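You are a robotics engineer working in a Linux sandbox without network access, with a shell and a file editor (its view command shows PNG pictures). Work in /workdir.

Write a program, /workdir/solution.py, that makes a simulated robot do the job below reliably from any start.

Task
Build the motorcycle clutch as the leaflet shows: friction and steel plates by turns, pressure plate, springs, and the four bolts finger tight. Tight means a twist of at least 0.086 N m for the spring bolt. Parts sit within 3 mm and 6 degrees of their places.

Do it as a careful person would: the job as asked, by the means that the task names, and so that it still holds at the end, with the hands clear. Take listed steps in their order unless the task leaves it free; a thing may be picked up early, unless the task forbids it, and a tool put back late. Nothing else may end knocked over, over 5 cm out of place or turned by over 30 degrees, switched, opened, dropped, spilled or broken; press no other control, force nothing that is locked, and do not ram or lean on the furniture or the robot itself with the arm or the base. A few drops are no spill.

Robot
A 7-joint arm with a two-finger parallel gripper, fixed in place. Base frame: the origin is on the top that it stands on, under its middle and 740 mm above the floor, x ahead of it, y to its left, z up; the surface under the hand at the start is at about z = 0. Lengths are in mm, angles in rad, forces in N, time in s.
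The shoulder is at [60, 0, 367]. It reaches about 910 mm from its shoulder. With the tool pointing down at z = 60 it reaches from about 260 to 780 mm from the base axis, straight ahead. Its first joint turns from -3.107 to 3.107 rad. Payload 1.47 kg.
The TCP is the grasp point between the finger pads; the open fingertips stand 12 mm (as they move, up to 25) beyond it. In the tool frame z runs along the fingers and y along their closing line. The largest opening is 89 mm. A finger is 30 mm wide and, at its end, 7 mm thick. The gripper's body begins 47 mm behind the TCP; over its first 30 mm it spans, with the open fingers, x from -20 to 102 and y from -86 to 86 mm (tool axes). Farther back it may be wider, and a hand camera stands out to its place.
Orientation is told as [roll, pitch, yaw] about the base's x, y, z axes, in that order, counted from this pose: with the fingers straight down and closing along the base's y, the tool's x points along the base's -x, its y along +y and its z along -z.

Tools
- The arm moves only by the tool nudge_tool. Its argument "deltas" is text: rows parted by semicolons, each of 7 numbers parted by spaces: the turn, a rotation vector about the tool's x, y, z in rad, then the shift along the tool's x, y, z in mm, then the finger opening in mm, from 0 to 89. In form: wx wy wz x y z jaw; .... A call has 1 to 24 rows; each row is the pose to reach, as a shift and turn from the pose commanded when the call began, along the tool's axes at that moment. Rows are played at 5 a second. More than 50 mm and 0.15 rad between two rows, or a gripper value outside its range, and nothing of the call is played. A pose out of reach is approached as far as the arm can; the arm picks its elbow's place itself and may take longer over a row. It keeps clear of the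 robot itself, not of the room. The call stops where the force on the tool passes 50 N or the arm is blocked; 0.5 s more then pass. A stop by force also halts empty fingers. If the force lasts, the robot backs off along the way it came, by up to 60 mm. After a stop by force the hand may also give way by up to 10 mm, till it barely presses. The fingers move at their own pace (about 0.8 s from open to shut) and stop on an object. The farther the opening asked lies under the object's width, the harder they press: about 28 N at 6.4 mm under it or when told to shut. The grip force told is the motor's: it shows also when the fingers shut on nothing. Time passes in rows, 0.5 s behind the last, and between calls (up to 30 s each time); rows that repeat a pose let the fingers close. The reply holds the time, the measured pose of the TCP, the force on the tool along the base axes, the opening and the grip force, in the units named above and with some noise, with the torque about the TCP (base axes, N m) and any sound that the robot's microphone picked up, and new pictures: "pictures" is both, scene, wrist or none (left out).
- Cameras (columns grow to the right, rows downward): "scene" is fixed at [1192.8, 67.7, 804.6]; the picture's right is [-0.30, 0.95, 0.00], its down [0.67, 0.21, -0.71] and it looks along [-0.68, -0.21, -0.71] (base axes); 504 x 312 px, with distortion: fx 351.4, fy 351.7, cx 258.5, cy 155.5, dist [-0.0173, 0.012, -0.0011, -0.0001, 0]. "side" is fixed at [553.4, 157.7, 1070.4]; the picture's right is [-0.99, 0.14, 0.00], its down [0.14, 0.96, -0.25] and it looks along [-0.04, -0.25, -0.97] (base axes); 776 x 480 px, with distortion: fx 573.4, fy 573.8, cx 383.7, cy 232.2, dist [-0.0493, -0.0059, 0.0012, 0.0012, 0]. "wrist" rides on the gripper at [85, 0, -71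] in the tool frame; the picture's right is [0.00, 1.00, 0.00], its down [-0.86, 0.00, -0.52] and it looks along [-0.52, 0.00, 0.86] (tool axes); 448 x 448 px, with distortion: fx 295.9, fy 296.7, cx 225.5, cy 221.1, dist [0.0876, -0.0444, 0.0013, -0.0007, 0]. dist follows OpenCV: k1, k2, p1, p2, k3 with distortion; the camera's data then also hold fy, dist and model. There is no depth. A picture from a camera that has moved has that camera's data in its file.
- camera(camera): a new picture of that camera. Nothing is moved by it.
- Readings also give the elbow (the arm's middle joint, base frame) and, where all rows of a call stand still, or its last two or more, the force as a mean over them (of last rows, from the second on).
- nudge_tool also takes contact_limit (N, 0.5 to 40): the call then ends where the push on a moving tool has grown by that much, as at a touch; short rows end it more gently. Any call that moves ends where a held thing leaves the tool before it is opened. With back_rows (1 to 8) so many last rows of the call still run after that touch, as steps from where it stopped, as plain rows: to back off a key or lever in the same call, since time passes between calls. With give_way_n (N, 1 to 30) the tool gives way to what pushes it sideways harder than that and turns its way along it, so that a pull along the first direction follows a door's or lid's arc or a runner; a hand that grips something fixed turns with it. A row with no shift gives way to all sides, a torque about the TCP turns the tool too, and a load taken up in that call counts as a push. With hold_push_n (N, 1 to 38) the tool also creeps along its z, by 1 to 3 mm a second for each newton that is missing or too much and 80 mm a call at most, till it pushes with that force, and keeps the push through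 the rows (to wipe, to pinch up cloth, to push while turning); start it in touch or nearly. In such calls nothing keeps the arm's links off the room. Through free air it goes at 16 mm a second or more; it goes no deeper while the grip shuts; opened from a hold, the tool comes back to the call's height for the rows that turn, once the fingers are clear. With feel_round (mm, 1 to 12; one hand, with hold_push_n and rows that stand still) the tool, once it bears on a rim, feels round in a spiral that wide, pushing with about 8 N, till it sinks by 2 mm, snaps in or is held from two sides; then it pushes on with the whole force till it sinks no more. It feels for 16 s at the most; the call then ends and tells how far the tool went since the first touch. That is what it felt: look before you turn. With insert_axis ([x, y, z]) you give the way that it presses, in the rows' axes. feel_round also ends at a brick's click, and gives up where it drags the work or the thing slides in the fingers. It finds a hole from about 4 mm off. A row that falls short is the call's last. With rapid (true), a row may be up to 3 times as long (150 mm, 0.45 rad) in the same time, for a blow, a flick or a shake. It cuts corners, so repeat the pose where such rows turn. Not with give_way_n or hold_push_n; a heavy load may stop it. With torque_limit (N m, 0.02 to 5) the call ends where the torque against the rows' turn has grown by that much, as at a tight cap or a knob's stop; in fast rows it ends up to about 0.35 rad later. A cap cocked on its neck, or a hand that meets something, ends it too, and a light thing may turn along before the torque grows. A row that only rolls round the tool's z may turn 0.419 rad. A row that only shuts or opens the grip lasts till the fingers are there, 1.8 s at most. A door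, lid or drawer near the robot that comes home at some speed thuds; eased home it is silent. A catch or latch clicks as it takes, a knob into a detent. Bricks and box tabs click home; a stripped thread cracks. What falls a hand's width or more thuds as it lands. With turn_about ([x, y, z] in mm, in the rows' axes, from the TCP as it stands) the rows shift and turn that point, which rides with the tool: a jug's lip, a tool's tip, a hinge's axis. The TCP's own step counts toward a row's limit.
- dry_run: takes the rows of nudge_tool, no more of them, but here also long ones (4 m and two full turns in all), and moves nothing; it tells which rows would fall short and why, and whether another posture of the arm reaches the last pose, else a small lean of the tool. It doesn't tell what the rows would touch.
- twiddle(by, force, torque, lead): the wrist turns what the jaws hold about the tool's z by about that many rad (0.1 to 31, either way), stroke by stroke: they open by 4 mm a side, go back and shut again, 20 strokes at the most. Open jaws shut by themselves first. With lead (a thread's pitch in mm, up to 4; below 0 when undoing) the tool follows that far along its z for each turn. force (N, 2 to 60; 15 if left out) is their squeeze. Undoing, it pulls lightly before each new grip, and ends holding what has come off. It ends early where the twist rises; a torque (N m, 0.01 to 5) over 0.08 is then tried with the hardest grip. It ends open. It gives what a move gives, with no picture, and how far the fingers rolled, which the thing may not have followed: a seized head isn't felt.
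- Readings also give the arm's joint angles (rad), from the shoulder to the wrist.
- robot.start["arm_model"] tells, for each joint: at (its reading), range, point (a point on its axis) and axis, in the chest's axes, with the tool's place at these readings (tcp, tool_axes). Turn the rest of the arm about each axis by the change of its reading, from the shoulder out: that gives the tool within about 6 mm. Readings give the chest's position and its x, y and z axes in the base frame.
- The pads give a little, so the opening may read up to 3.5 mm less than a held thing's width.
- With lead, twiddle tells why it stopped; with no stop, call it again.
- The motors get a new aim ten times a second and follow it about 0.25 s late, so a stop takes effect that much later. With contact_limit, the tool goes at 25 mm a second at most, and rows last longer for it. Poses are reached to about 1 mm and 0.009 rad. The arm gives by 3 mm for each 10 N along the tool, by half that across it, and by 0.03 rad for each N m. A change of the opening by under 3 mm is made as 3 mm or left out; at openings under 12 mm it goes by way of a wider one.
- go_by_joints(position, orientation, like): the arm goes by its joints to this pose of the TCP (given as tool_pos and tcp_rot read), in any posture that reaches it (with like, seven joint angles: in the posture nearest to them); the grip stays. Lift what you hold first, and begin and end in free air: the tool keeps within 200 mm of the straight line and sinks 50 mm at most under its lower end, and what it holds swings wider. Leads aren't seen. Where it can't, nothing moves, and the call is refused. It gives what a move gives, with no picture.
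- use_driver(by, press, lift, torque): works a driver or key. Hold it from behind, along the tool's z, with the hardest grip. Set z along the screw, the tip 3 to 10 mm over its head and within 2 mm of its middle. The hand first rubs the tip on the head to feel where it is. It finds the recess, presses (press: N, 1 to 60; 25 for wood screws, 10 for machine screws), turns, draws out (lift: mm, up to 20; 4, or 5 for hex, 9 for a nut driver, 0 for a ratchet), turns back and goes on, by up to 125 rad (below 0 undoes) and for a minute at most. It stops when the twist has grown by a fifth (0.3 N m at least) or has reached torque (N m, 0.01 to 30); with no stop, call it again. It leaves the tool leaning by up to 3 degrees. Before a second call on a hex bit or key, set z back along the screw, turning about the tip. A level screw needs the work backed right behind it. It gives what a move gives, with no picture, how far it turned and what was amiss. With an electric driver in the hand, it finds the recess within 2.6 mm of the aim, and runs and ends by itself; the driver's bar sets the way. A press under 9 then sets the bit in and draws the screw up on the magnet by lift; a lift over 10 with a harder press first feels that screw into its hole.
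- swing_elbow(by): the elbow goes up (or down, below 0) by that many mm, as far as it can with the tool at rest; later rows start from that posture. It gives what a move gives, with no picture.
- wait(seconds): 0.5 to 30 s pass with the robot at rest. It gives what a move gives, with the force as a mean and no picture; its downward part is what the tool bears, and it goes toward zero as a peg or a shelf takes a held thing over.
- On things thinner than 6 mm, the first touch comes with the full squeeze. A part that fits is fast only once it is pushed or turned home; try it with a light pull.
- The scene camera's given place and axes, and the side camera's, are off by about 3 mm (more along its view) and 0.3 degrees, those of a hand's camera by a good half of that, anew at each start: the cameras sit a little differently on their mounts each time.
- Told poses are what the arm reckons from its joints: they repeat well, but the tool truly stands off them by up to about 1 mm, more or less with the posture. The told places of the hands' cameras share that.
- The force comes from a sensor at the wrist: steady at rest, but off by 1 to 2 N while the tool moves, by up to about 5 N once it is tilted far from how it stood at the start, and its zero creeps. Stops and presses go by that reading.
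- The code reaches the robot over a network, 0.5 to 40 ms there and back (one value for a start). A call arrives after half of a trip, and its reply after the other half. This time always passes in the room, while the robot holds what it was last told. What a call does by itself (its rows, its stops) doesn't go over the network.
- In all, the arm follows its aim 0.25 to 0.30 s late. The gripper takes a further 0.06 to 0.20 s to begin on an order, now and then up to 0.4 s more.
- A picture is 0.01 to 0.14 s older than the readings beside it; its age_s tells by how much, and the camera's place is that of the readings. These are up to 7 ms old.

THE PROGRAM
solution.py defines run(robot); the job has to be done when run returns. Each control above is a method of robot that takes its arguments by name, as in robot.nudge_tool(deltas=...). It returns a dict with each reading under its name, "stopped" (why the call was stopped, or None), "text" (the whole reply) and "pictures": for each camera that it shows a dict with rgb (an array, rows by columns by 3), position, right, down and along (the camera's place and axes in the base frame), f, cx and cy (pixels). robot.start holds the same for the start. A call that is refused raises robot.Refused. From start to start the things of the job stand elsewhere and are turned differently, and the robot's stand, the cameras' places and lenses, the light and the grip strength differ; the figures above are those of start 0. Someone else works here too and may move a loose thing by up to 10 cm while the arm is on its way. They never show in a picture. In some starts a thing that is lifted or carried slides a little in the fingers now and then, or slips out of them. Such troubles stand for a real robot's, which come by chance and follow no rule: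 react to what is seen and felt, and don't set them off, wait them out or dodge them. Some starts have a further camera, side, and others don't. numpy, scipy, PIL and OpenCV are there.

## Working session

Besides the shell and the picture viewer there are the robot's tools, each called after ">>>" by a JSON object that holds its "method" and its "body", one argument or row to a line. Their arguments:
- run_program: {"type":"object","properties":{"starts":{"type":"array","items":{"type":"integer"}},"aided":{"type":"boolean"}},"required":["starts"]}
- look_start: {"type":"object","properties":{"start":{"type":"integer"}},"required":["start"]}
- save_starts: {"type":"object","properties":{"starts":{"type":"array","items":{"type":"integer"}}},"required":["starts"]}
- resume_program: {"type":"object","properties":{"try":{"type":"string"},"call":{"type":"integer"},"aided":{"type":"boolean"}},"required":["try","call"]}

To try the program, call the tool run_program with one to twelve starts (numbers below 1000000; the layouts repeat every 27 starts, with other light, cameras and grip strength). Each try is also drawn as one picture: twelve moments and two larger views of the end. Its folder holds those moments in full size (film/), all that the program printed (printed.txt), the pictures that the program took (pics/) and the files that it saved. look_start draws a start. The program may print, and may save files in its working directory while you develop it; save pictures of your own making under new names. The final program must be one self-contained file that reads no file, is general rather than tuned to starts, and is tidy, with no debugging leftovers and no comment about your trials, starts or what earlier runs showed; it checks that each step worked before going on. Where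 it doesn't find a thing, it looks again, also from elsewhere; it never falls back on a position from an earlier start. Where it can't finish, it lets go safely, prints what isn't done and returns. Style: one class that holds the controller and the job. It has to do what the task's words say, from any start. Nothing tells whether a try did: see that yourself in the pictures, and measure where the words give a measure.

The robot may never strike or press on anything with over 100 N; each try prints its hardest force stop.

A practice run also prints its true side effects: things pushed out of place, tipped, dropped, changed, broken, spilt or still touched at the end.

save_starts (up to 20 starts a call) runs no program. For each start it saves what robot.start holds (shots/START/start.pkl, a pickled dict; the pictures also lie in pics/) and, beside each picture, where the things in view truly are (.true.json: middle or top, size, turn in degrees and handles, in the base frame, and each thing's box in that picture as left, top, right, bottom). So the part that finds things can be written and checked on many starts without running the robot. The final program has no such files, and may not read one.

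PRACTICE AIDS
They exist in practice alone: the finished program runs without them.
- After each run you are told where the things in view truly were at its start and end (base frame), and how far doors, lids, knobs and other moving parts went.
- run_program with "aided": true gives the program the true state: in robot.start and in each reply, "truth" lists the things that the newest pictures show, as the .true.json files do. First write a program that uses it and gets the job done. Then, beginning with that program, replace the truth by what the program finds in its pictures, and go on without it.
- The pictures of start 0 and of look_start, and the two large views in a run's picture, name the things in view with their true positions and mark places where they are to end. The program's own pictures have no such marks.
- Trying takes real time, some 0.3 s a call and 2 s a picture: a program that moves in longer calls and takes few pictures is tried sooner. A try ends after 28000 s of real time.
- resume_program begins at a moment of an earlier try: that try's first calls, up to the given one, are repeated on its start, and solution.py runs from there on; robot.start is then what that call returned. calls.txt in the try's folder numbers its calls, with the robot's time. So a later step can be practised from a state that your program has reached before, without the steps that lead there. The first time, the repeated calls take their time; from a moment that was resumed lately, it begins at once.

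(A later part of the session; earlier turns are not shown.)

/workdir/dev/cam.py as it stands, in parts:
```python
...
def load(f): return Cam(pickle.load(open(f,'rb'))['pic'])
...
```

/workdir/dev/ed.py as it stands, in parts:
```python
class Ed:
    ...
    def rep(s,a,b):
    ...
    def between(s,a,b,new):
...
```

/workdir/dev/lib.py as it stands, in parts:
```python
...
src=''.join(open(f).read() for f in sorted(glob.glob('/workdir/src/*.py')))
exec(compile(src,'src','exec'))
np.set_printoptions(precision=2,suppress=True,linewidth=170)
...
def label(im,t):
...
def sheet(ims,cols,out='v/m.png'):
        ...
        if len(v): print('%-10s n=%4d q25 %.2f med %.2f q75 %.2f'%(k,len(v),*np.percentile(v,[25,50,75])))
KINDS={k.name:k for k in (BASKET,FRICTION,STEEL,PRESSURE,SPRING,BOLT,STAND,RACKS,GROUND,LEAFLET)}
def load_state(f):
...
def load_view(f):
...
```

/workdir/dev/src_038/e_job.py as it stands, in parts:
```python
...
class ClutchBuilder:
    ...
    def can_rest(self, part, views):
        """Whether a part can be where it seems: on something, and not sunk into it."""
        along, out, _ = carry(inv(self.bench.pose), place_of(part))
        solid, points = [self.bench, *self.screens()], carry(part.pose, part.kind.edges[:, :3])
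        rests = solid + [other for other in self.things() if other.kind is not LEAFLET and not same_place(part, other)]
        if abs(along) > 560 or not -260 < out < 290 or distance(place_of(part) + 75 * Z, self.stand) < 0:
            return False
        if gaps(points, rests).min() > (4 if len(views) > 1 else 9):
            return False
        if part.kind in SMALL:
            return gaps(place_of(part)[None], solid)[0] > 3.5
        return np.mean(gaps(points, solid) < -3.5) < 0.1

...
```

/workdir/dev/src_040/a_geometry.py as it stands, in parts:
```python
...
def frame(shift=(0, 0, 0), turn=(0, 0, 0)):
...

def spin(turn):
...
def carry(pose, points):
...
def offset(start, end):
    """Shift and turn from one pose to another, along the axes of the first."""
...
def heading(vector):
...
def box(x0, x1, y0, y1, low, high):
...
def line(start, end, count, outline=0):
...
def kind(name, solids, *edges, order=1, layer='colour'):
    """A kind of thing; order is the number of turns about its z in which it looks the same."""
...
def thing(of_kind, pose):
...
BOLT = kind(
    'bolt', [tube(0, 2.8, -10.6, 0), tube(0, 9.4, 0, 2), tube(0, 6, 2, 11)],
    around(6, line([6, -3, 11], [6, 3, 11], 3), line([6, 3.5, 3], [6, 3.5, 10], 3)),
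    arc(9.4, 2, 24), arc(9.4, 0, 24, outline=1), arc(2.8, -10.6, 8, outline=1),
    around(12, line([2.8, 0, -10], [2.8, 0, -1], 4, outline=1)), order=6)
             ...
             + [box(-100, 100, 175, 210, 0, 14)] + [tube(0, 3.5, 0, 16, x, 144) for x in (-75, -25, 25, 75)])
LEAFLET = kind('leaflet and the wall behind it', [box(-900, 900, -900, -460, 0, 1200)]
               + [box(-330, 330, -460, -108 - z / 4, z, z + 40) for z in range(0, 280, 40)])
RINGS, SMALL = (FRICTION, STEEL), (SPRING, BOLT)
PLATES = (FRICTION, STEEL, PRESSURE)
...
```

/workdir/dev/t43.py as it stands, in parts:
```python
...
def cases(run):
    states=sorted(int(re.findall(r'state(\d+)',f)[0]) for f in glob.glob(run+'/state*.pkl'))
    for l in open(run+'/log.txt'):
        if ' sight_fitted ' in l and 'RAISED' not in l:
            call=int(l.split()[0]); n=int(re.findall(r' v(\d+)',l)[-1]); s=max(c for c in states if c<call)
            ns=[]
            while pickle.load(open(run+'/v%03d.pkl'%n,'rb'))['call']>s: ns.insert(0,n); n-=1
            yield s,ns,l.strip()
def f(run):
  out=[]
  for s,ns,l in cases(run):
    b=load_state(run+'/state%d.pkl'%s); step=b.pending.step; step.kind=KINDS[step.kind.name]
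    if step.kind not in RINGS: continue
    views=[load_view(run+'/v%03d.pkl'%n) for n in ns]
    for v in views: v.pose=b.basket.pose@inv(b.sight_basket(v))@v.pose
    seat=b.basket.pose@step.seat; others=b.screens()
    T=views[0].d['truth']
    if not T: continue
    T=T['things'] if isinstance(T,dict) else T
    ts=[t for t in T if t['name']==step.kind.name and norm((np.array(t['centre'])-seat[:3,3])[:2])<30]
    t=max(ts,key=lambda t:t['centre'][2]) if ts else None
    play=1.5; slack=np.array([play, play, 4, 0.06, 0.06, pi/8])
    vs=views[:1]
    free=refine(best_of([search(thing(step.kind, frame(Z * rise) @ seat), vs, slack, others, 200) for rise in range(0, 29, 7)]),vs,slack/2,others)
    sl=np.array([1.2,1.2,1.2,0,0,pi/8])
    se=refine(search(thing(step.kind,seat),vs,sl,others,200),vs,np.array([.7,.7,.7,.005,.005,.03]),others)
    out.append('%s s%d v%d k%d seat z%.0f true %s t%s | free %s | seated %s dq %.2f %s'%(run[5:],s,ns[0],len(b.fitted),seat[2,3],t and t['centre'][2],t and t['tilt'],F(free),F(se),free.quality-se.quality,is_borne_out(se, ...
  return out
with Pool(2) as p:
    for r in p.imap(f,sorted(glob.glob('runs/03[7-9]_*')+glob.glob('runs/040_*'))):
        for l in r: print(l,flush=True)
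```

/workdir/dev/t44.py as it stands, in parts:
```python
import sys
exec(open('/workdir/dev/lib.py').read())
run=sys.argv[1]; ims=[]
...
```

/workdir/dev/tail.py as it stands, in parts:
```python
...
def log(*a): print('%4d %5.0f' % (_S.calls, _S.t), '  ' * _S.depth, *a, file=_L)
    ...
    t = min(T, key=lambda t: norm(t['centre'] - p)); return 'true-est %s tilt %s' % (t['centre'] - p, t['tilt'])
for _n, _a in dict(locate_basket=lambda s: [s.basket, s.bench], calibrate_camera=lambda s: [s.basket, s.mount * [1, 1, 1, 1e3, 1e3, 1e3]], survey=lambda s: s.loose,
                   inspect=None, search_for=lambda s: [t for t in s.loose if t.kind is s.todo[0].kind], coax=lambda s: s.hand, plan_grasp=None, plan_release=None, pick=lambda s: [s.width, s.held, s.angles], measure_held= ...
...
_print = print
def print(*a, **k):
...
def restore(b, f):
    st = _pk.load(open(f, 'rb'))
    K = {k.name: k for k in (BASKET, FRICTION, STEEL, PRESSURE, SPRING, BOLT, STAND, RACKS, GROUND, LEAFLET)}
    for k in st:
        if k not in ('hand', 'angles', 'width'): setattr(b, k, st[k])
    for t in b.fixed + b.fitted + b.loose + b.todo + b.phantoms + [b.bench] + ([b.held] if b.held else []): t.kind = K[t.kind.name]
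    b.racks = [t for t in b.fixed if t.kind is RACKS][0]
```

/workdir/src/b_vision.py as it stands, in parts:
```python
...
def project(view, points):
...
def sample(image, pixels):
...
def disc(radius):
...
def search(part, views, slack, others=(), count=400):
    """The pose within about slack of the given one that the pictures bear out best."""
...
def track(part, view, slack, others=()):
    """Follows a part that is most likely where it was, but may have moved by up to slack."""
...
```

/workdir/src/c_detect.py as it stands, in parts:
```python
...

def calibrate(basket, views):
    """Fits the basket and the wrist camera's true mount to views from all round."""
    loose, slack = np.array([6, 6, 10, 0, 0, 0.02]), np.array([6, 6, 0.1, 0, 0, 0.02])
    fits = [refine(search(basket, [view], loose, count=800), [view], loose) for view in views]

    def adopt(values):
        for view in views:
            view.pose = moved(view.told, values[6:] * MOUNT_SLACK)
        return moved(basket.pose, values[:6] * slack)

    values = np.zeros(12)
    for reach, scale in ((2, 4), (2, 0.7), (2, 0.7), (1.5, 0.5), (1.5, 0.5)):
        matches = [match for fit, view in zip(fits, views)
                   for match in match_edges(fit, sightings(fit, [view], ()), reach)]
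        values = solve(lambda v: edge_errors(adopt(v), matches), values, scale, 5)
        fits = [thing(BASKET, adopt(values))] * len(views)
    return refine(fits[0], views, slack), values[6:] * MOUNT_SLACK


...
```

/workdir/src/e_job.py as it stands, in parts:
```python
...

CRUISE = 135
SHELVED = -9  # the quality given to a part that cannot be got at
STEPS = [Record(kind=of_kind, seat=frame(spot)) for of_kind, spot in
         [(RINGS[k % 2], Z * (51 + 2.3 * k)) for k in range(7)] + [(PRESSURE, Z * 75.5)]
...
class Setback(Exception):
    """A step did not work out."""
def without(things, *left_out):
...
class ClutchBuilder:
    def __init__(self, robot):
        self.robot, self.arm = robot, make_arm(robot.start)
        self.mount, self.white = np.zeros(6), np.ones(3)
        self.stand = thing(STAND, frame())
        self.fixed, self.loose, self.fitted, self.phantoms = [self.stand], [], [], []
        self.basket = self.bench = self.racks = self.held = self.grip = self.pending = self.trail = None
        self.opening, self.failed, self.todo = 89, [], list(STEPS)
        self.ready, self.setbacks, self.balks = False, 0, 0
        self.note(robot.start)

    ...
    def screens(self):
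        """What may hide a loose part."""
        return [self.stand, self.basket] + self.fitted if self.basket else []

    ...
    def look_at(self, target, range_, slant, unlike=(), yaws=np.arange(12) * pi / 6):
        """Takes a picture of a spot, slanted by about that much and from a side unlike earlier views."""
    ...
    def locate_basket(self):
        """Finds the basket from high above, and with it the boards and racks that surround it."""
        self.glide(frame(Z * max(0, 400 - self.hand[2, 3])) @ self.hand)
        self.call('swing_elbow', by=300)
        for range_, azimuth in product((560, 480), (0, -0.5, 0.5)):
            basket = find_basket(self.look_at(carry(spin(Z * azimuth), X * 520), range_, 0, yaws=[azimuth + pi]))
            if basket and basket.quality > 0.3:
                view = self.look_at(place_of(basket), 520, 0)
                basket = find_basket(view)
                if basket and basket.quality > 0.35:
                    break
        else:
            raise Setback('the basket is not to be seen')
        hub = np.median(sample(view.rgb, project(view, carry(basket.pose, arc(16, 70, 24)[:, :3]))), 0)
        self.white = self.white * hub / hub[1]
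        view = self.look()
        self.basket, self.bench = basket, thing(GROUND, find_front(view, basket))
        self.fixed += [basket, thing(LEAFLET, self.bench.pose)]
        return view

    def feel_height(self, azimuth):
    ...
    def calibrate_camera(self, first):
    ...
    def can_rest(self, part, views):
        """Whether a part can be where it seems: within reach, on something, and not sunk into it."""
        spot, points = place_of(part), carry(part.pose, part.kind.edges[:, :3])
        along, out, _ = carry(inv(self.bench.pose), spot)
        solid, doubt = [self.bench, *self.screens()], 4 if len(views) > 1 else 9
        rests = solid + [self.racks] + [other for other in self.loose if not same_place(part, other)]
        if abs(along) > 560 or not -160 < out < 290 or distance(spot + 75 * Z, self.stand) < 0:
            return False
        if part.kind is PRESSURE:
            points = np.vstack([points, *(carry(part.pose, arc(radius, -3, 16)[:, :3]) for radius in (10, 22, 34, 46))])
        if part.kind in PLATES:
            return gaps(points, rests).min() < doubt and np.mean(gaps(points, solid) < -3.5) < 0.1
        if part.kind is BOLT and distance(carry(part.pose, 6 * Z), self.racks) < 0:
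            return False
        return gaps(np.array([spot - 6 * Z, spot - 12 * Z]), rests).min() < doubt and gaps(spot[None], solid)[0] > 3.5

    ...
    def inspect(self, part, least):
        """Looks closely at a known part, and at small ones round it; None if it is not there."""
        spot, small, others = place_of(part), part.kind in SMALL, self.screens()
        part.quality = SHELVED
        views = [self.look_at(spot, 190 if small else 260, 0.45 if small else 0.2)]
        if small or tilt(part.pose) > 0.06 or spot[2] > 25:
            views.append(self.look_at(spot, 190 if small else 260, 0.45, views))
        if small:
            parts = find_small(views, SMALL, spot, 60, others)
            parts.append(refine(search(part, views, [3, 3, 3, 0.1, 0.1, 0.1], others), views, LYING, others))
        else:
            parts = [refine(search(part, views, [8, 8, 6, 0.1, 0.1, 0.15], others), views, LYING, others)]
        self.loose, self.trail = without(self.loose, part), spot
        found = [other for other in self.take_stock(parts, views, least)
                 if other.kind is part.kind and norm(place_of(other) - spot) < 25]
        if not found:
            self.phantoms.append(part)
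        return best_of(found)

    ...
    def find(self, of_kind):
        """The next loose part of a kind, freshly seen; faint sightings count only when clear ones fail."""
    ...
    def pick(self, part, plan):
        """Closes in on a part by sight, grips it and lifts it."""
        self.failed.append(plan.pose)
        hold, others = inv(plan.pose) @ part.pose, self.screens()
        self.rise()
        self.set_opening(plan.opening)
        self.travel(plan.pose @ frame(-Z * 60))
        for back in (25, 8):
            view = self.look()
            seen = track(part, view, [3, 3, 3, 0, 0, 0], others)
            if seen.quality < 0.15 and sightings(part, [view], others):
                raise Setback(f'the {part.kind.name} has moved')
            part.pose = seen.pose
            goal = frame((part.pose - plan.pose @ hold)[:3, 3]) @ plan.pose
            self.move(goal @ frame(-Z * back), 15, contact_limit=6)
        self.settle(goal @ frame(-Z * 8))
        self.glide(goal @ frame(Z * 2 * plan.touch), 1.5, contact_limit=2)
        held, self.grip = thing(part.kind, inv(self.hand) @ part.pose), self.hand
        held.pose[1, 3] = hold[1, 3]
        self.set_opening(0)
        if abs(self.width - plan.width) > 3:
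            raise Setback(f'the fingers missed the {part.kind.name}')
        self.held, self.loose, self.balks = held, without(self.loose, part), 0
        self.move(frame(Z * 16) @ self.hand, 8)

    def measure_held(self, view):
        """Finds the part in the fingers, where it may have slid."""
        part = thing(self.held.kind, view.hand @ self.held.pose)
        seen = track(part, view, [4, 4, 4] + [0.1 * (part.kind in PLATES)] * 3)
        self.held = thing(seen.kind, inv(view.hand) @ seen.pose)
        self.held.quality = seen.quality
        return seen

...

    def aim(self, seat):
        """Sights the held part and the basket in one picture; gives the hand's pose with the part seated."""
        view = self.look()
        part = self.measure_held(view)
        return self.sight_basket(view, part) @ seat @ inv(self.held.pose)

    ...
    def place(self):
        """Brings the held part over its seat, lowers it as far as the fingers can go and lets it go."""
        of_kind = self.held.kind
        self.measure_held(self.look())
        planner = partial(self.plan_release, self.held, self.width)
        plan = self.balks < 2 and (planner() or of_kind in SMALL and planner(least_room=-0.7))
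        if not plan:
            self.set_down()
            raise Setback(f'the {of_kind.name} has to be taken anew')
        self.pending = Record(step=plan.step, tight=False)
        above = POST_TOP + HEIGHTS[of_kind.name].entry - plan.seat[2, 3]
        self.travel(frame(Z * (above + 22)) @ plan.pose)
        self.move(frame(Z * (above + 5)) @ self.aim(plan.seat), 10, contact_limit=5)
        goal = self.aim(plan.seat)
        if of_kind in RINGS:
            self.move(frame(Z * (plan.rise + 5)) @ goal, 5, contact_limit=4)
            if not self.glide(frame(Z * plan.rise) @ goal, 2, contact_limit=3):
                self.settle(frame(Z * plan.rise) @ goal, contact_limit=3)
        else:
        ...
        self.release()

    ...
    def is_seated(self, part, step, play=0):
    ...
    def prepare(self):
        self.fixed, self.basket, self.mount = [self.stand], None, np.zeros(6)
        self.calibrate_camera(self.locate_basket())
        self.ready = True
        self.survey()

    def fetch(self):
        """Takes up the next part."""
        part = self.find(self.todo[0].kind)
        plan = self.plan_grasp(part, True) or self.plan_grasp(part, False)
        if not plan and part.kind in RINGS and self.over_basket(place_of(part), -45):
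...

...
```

View /workdir/v/m.png

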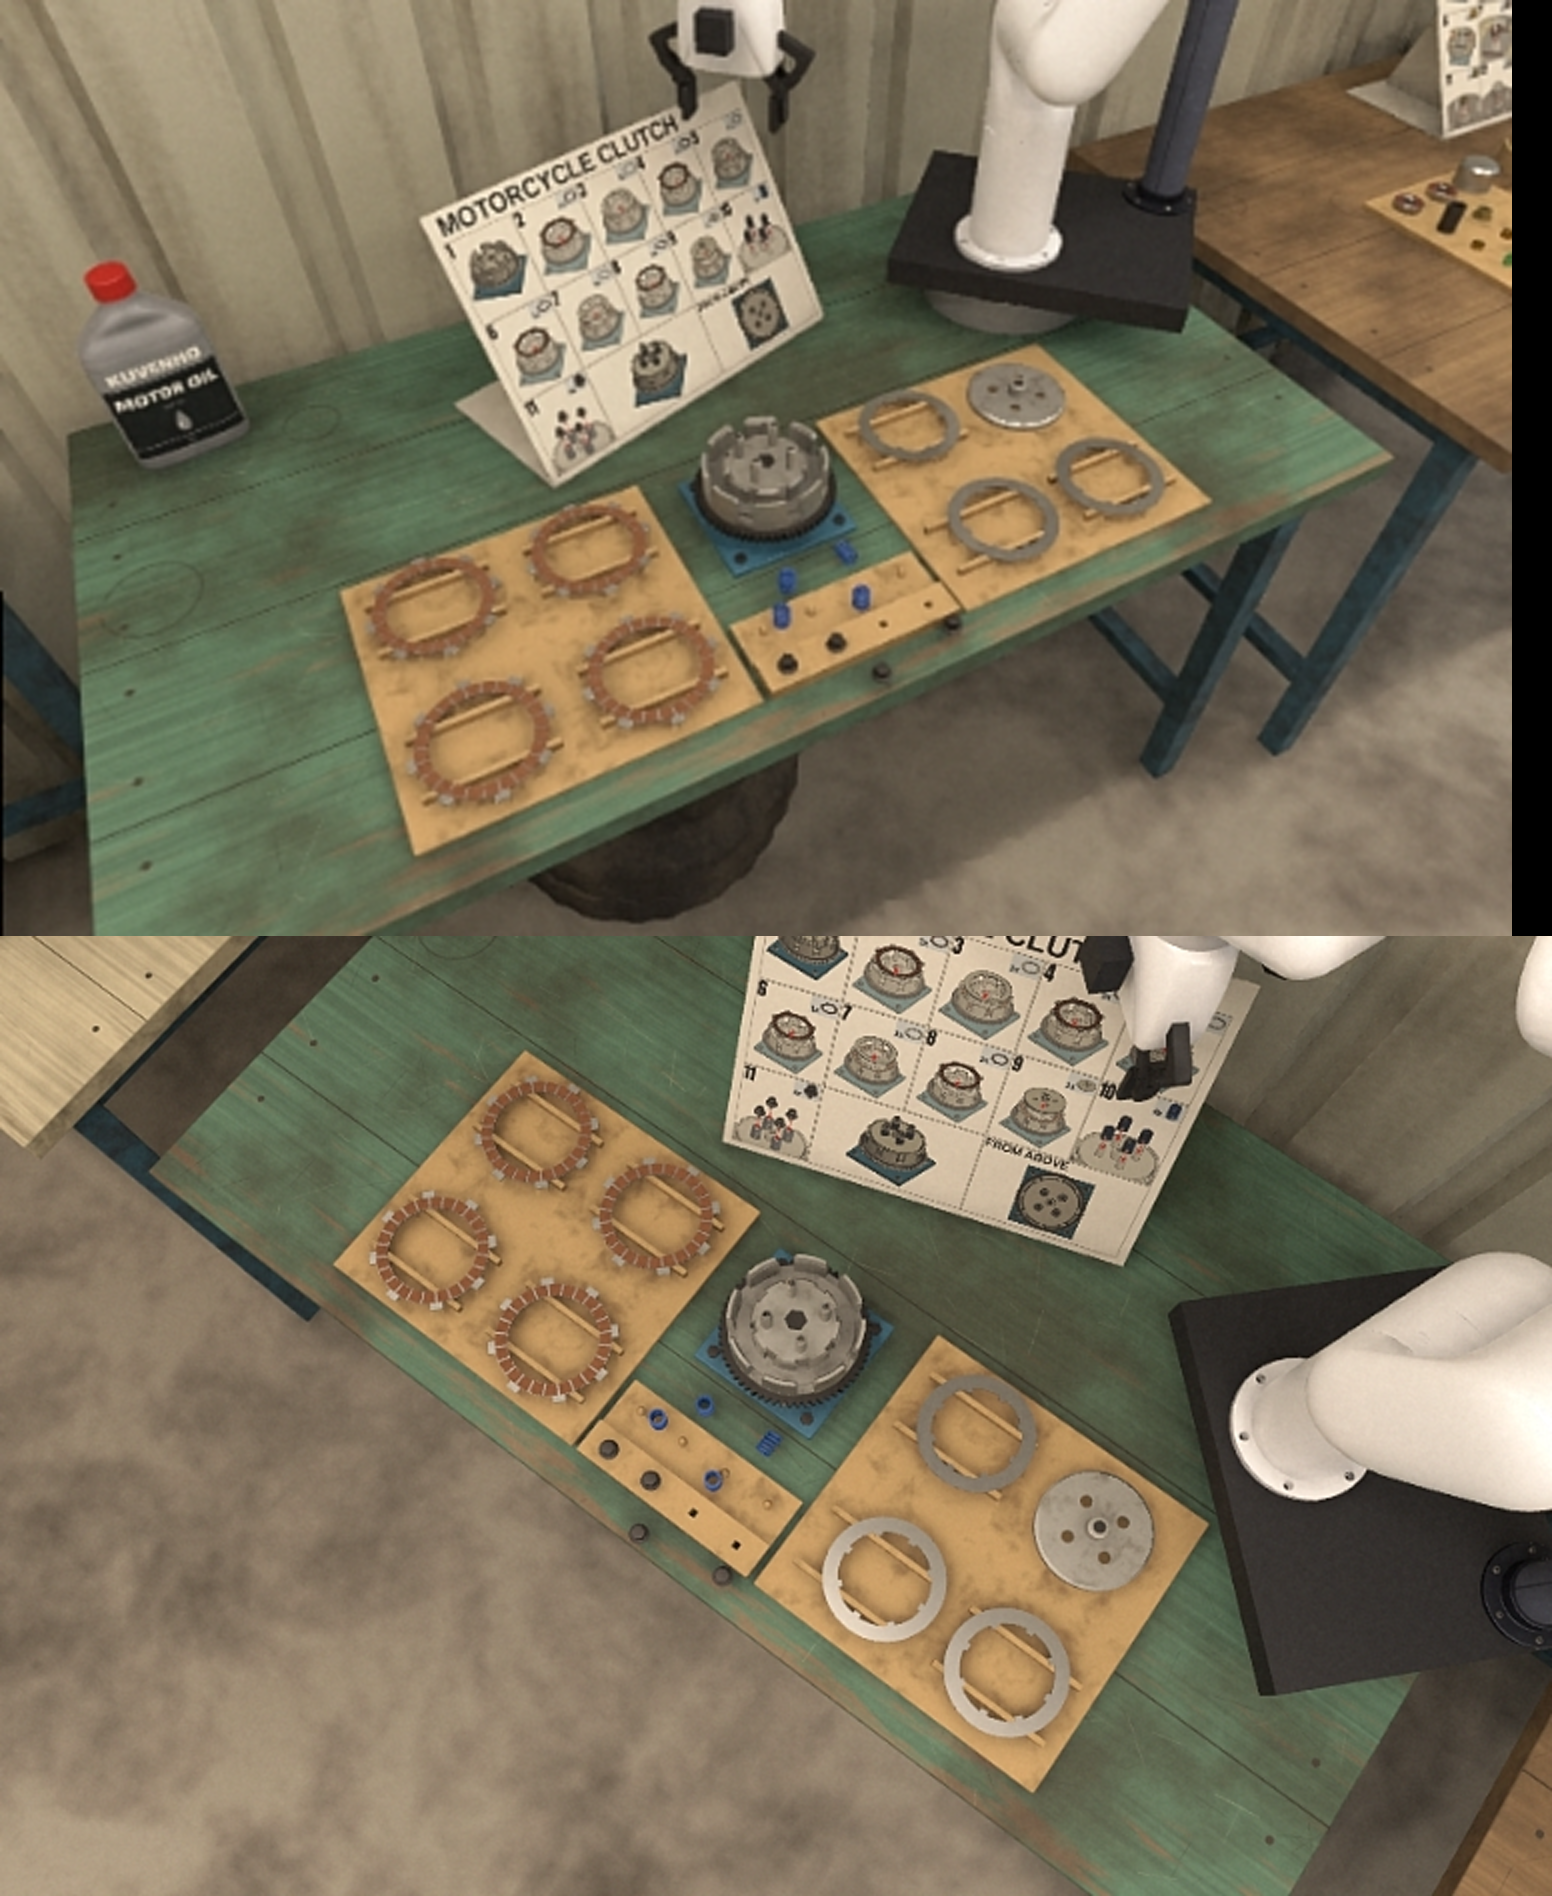

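```bash
cd /workdir; python3 - <<'E'
import json,numpy as np
np.set_printoptions(precision=1,suppress=True)
def ray(c,u):
    d=json.load(open(f'shots/0/pics/000_{c}.json')); d=d.get('camera',d)
    x=(u[0]-d['cx'])/d['f'];y=(u[1]-d['cy'])/d['f']
    return np.array(d['position']),np.array(d['along'])+x*np.array(d['right'])+y*np.array(d['down'])
def tri(a,b):
    p,d=ray('scene',np.array(a)/3);q,e=ray('side',(np.array(b)-[0,936])/2)
    t=np.linalg.lstsq(np.c_[d,-e],q-p,rcond=None)[0]; return (p+t[0]*d+q+t[1]*e)/2
A=tri((555,486),(724,1140));B=tri((823,316),(1125,1264));C=tri((737,82),(1260,984));print(A,B,C,np.linalg.norm(A-B),np.linalg.norm(C-B),np.degrees(np.arcsin((C-B)[2]/np.linalg.norm(C-B))))
E
```

```text
[ 517.  -396.1   -2. ] [ 139.  -205.    -4.7] [  80.5 -333.6  260.6] 423.56658461507556 300.6052613242292 61.97227597617293
```

```bash
cd /workdir; python3 - <<'E'
import re,glob,numpy as np,collections
D=collections.defaultdict(list)
for f in sorted(glob.glob('runs/03[7-9]_*/log.txt')+glob.glob('runs/04*/log.txt')):
    w=None
    for l in open(f):
        m=re.search(r'plan_grasp \{.*width=(\d+)',l)
        if m: w=int(m.group(1))
        m=re.search(r'pick  \[([\d.]+) (\w+)<',l)
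        if m: D[m.group(2),w].append(float(m.group(1)))
for k,v in D.items(): print(k,len(v),np.sort(v)[[0,1,2,len(v)//2,-3,-2,-1]] if len(v)>6 else v)
E
grep -h 'PRINT Setback' runs/03[7-9]_*/log.txt runs/040*/log.txt | cut -c12- | sed 's/^ *//' | cut -c1-80| sort | uniq -c | sort -rn
```

```text
('fri', 21) 175 [18.9 20.7 20.7 21.2 21.6 21.6 21.6]
('ste', 17) 129 [15.5 16.8 16.8 17.2 17.3 17.3 17.3]
('pre', 22) 40 [20.3 20.3 20.3 20.7 20.9 20.9 21.1]
('spr', 17) 159 [16.3 16.3 16.4 17.2 17.6 17.6 17.7]
('bol', 14) 137 [11.9 11.9 11.9 12.  13.7 14.1 16.8]
('bol', 19) 37 [18.  18.3 18.5 18.8 18.9 18.9 18.9]
     24 PRINT Setback: the bolt has to be taken anew.
     22 PRINT Setback: there is no place to look from.
     15 PRINT Setback: the friction plate slipped out of the fingers.
     14 PRINT Setback: there is no way to reach the steel plate.
     13 PRINT Setback: there is no way to take the bolt.
      8 PRINT Setback: no friction plate is to be seen.
      6 PRINT Setback: the steel plate is not in its seat.
      6 PRINT Setback: no steel plate is to be seen.
      5 PRINT Setback: the steel plate slipped out of the fingers.
      5 PRINT Setback: the spring slipped out of the fingers.
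      4 PRINT Setback: the bolt has moved.
      4 PRINT Setback: no pressure plate is to be seen.
      3 PRINT Setback: the friction plate is not in its seat.
      3 PRINT Setback: the bolt is not in its seat.
      2 PRINT Setback: the spring has to be taken anew.
      2 PRINT Setback: the pressure plate slipped out of the fingers.
      2 PRINT Setback: the pressure plate is not in its seat.
      2 PRINT Setback: the bolt slipped out of the fingers.
      2 PRINT Setback: it found no way there; nothing moved.
      1 PRINT Setback: the spring is not in its seat.
      1 PRINT Setback: the spring does not go in.
      1 PRINT Setback: the pressure plate has moved.
      1 PRINT Setback: the fingers lost the bolt.
      1 PRINT Setback: no bolt is to be seen.
      1 PRINT Setback: a move fell short: stopped in row 2: the force on the tool change
```

```bash
cd /workdir; grep -c 'no place to look from' runs/03[7-9]_*/log.txt runs/040*/log.txt | grep -v ':0'; python3 - <<'E'
exec(open('/workdir/dev/ed.py').read())
with Ed('src/a_geometry.py') as e:
    e.rep("""LEAFLET = kind('leaflet and the wall behind it', [box(-900, 900, -900, -460, 0, 1200)]
               + [box(-330, 330, -460, -108 - z / 4, z, z + 40) for z in range(0, 280, 40)])
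""","""WALL = kind('wall', [box(-900, 900, -900, -460, 0, 1200)])
LEAFLET = kind('leaflet', [box(-240, 240, -220, 12 - 0.4 * z, z, z + 40) for z in range(0, 280, 40)])
""")
with Ed('src/c_detect.py') as e:
    e.rep('''def calibrate(basket, views):''','''def find_leaflet(view, bench):
    """The pose of the leaflet's foot: the straight edge behind which all of its paper lies."""
    grid = np.dstack(np.meshgrid(np.arange(-340, 341, 2.0), np.arange(-320, -95, 2.0), 0))
    red, green, blue = np.moveaxis(view.rgb * view.free[..., None], 2, 0)
    white = sample(np.float32((red > 0.88 * green) & (blue > 0.8 * red) & (blue > 90)),
                   project(view, carry(bench.pose, grid)))
    paper, feet = grid[cv2.morphologyEx(white, cv2.MORPH_OPEN, disc(2)) > 0.5], []
    for turn in (spin(Z * angle) for angle in np.linspace(-0.5, 0.5, 51)) if len(paper) else ():
        along, out, _ = carry(inv(turn), paper).T
        foot = along[out > out.max() - 8]
        feet.append((len(foot), np.ptp(foot), turn @ frame([(foot.min() + foot.max()) / 2, out.max(), 0])))
    _, length, pose = max(feet, key=lambda foot: foot[0], default=(0, 0, None))
    return bench.pose @ pose if 380 < length < 460 else None


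def calibrate(basket, views):''')
with Ed('src/e_job.py') as e:
    e.rep("self.basket = self.bench = self.racks = self.held","self.basket = self.bench = self.leaflet = self.racks = self.held")
    e.rep("""        self.fixed += [basket, thing(LEAFLET, self.bench.pose)]
        return view
""","""        self.leaflet = thing(LEAFLET, self.bench.pose @ frame(-120 * Y))
        self.fixed += [basket, self.leaflet, thing(WALL, self.bench.pose)]
        return view

    def locate_leaflet(self):
        \"\"\"Finds the leaflet, which till then is taken to stand close behind the boards.\"\"\"
        across = heading(self.bench.pose[:3, 1])
        for out in (-170, -130, -210):
            view = self.look_at(carry(self.bench.pose, out * Y), 520, 0, yaws=[across, across + pi])
            pose = find_leaflet(view, self.bench)
            if pose is not None:
                self.leaflet.pose = pose
                return
""")
    e.rep("""        self.calibrate_camera(self.locate_basket())
""","""        first = self.locate_basket()
        self.locate_leaflet()
        self.calibrate_camera(first)
""")
    e.rep("return [self.stand, self.basket] + self.fitted if","return [self.stand, self.basket, self.leaflet] + self.fitted if")
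    e.rep("not -160 < out < 290","not -260 < out < 290")
    e.rep("""        if abs(self.width - plan.width) > 3:
            raise Setback(f'the fingers missed the {part.kind.name}')
        self.held, self.loose, self.balks = held, without(self.loose, part), 0
""","""        if abs(self.width - plan.width) > 3:
            raise Setback(f'the fingers missed the {part.kind.name}')
        crooked = self.width > plan.width + 1.5
        self.held, self.loose, self.balks = held, without(self.loose, part), BALKS * crooked
""")
    e.rep("plan = self.balks < 2 and","plan = self.balks < BALKS and")
    e.rep("CRUISE = 135\n","CRUISE = 135\nBALKS = 2  # after so many setbacks with one grip, the part is set down and taken anew\n")
    e.rep("def measure_held(self, view):","def measure_held(self, view, play=4):")
    e.rep("track(part, view, [4, 4, 4] + [0.1","track(part, view, [play] * 3 + [0.1")
    e.rep("def aim(self, seat):","def aim(self, seat, play=4):")
    e.rep("part = self.measure_held(view)","part = self.measure_held(view, play)")
    e.rep("goal = self.aim(plan.seat)\n","goal = self.aim(plan.seat, 1 if of_kind is BOLT else 4)\n")
    e.rep("""            part.quality = SHELVED
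            raise Setback(f'there is no way to take""","""            part.quality, self.setbacks = SHELVED, self.setbacks + 2
            raise Setback(f'there is no way to take""")
    e.rep("""        part = self.find(self.todo[0].kind)
""","""        step = self.todo[0]
        part = self.find(step.kind)
        if part.kind in PLATES and self.is_seated(part, step):
            self.loose, self.pending = without(self.loose, part), Record(step=step, tight=False)
            return
""")
E
sed -i 's/GROUND, LEAFLET)}/GROUND, LEAFLET, WALL)}/' dev/tail.py; sed -i 's/GROUND,LEAFLET)}/GROUND,LEAFLET,WALL)}\nKINDS["leaflet and the wall behind it"]=WALL/' dev/lib.py; grep -n 'KINDS' dev/lib.py | head -3
cat > dev/hook.py <<'E'
v=b.locate_basket(); c=_S.calls; b.locate_leaflet()
_print('leaflet',offset(b.bench.pose,b.leaflet.pose)*[1,1,1,57.3,57.3,57.3],_S.calls-c)
_pk.dump((b.bench.pose,b.leaflet.pose,_S.n),open('leaf.pkl','wb'))
E
dev/mk
```

```text
runs/037_start55/log.txt:12
runs/037_start58/log.txt:16
runs/039_start75/log.txt:16
53:KINDS={k.name:k for k in (BASKET,FRICTION,STEEL,PRESSURE,SPRING,BOLT,STAND,RACKS,GROUND,LEAFLET,WALL)}
54:KINDS["leaflet and the wall behind it"]=WALL
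57:    for t in b.fixed+b.fitted+b.loose+getattr(b,'phantoms',[])+getattr(b,'todo',[])+[b.bench]+([b.held] if b.held else []): t.kind=KINDS[t.kind.name]
```

```bash
cd /workdir; rm dev/hook.py; python3 - <<'E'
exec(open('/workdir/dev/lib.py').read().replace("exec(compile(src,","exec(compile(src.replace('380 < length < 460','length>0 and not print(int(length),end=\" \")'),"))
import re
ims=[]
for run in sorted(glob.glob('runs/03[8-9]_*')+glob.glob('runs/040_*')):
    st=sorted(int(re.findall(r'state(\d+)',f)[0]) for f in glob.glob(run+'/state*.pkl'))[1]
    b=load_state(run+'/state%d.pkl'%st)
    v=load_view(run+'/v003.pkl')
    u,w=np.meshgrid(np.arange(-340,340,2.7),np.arange(-330,-60,2.7))
    g=carry(b.bench.pose,np.dstack([u,w,0*u]))
    im=np.uint8(np.clip(sample(v.rgb,project(v,g)),0,255))
    p=find_leaflet(v,b.bench)
    if p is not None:
        a=(carry(inv(b.bench.pose)@p,[[-210,0,0],[210,0,0]])[:,:2]+[340,330])/2.7
        cv2.line(im,tuple(np.int32(a[0]).tolist()),tuple(np.int32(a[1]).tolist()),(255,0,0),1)
    ims.append(label(im,run[5:]))
sheet(ims,6)
E
```

```text
362 436 408 306 328 428 431 430 218 196 429 430 430 430 230 423 428 430 15 193 431 431 193 286 430 418 430 200 423 282 230 424 428 330 304 426 
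```

View /workdir/v/m.png

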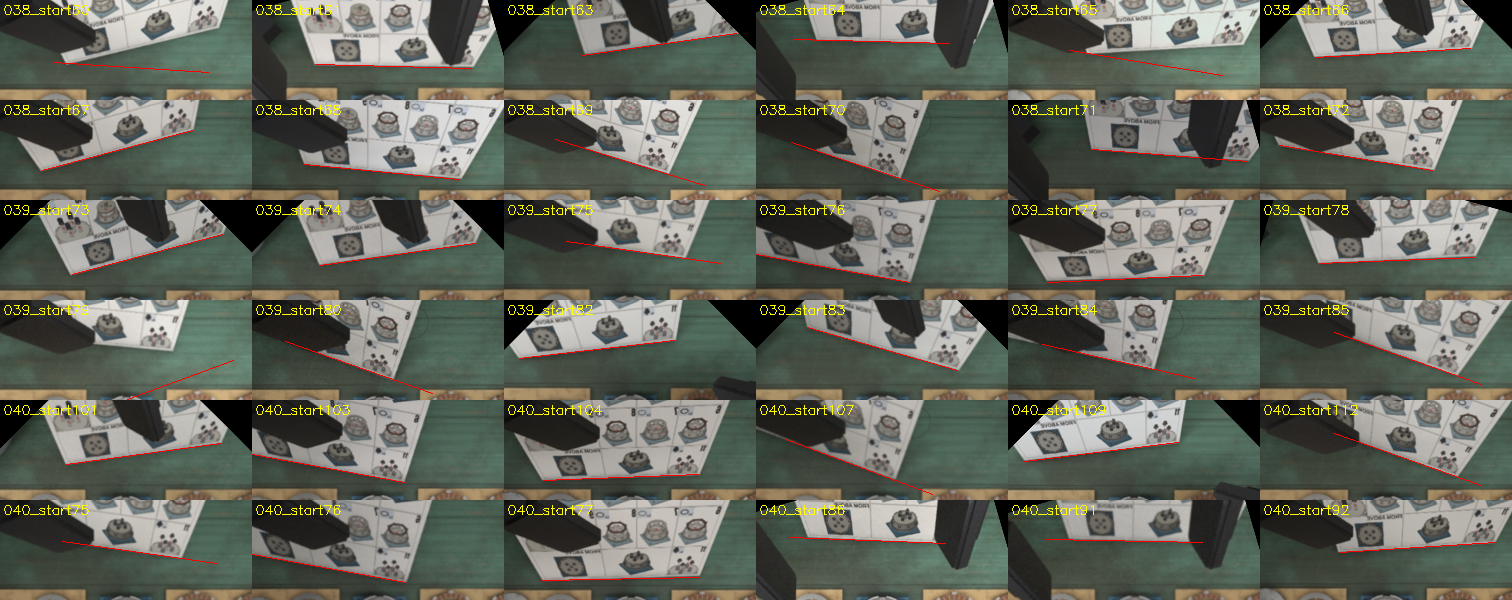

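```bash
cd /workdir; python3 - <<'E'
exec(open('/workdir/dev/ed.py').read())
with Ed('src/c_detect.py') as e:
    e.between("    white = sample(np.float32((red > 0.88","    _, length, pose = max(feet","""    white = np.uint8((red > 0.88 * green) & (blue > 0.8 * red) & (blue > 90))
    white = cv2.morphologyEx(sample(white, project(view, carry(bench.pose, grid))), cv2.MORPH_OPEN, disc(2))
    patches = cv2.connectedComponents(white)[1]
    paper, feet = grid[(white > 0) & (np.bincount(patches.ravel())[patches] > 1000)], []
    for turn in (spin(Z * angle) for angle in np.linspace(-0.5, 0.5, 51) if len(paper)):
        along, out, _ = carry(inv(turn), paper).T
        foot = along[out > out.max() - 8]
        feet.append((len(foot), np.ptp(foot), turn @ frame([(foot.min() + foot.max()) / 2, out.max(), 0])))
""")
E
sed -n '/^def find_leaflet/,/^def calibrate/p' src/c_detect.py; python3 - <<'E'
exec(open('/workdir/dev/lib.py').read().replace("exec(compile(src,","exec(compile(src.replace('380 < length < 460','length>0 and not print(int(length),end=\" \")'),"))
import re
for run in sorted(glob.glob('runs/03[8-9]_*')+glob.glob('runs/040_*')):
    st=sorted(int(re.findall(r'state(\d+)',f)[0]) for f in glob.glob(run+'/state*.pkl'))[1]
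    b=load_state(run+'/state%d.pkl'%st)
    v=load_view(run+'/v003.pkl')
    p=find_leaflet(v,b.bench); print(run[9:],np.round(offset(b.bench.pose,p)[[0,1,5]]*[1,1,57.3]),end='; ')
E
sed -i "s/dict(locate_basket=/dict(locate_leaflet=lambda s: offset(s.bench.pose, s.leaflet.pose)[[0, 1, 5]] * [1, 1, 57.3], locate_basket=/" dev/tail.py; dev/mk; cp -r src dev/src_041
```

```text
def find_leaflet(view, bench):
    """The pose of the leaflet's foot: the straight edge behind which all of its paper lies."""
    grid = np.dstack(np.meshgrid(np.arange(-340, 341, 2.0), np.arange(-320, -95, 2.0), 0))
    red, green, blue = np.moveaxis(view.rgb * view.free[..., None], 2, 0)
    white = np.uint8((red > 0.88 * green) & (blue > 0.8 * red) & (blue > 90))
    white = cv2.morphologyEx(sample(white, project(view, carry(bench.pose, grid))), cv2.MORPH_OPEN, disc(2))
    patches = cv2.connectedComponents(white)[1]
    paper, feet = grid[(white > 0) & (np.bincount(patches.ravel())[patches] > 1000)], []
    for turn in (spin(Z * angle) for angle in np.linspace(-0.5, 0.5, 51) if len(paper)):
        along, out, _ = carry(inv(turn), paper).T
        foot = along[out > out.max() - 8]
        feet.append((len(foot), np.ptp(foot), turn @ frame([(foot.min() + foot.max()) / 2, out.max(), 0])))
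    _, length, pose = max(feet, key=lambda foot: foot[0], default=(0, 0, None))
    return bench.pose @ pose if 380 < length < 460 else None


def calibrate(basket, views):
428 start60 [  46. -205.  -14.]; 340 start61 [  -6. -151.    1.]; 408 start63 [  79. -210.   -8.]; 306 start64 [ -27. -218.    1.]; 426 start65 [  85. -196.   -3.]; 428 start66 [  18. -186.   -3.]; 431 start67 [ -23. -194.  -15.]; 430 start68 [  11. -136.    6.]; 218 start69 [   0. -162.   17.]; 196 start70 [ -45. -149.   18.]; 429 start71 [  97. -180.    5.]; 273 start72 [  -4. -161.    9.]; 430 start73 [  57. -183.  -15.]; 430 start74 [  52. -183.   -8.]; 230 start75 [  37. -188.    8.]; 321 start76 [ -83. -137.   10.]; 428 start77 [ -24. -117.   -2.]; 430 start78 [  29. -168.   -2.]; 201 start79 [  25. -200.    6.]; 193 start80 [ -51. -147.   19.]; 431 start82 [ -89. -196.   -7.]; 431 start83 [   1. -198.   16.]; 193 start84 [ -41. -163.   13.]; 286 start85 [  59. -172.   19.]; 430 start101 [  48. -184.   -8.]; 335 start103 [ -94. -138.   10.]; 430 start104 [ -25. -120.   -2.]; 200 start107 [ -60. -150.   21.]; 423 start109 [ -87. -189.   -7.]; 282 start112 [  59. -169.   19.]; 230 start75 [  37. -188.    8.]; 325 start76 [ -83. -136.   10.]; 428 start77 [ -26. -117.   -1.]; 330 start86 [ -37. -221.    2.]; 304 start91 [ -26. -220.    1.]; 426 start92 [  85. -202.   -3.]; 
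```

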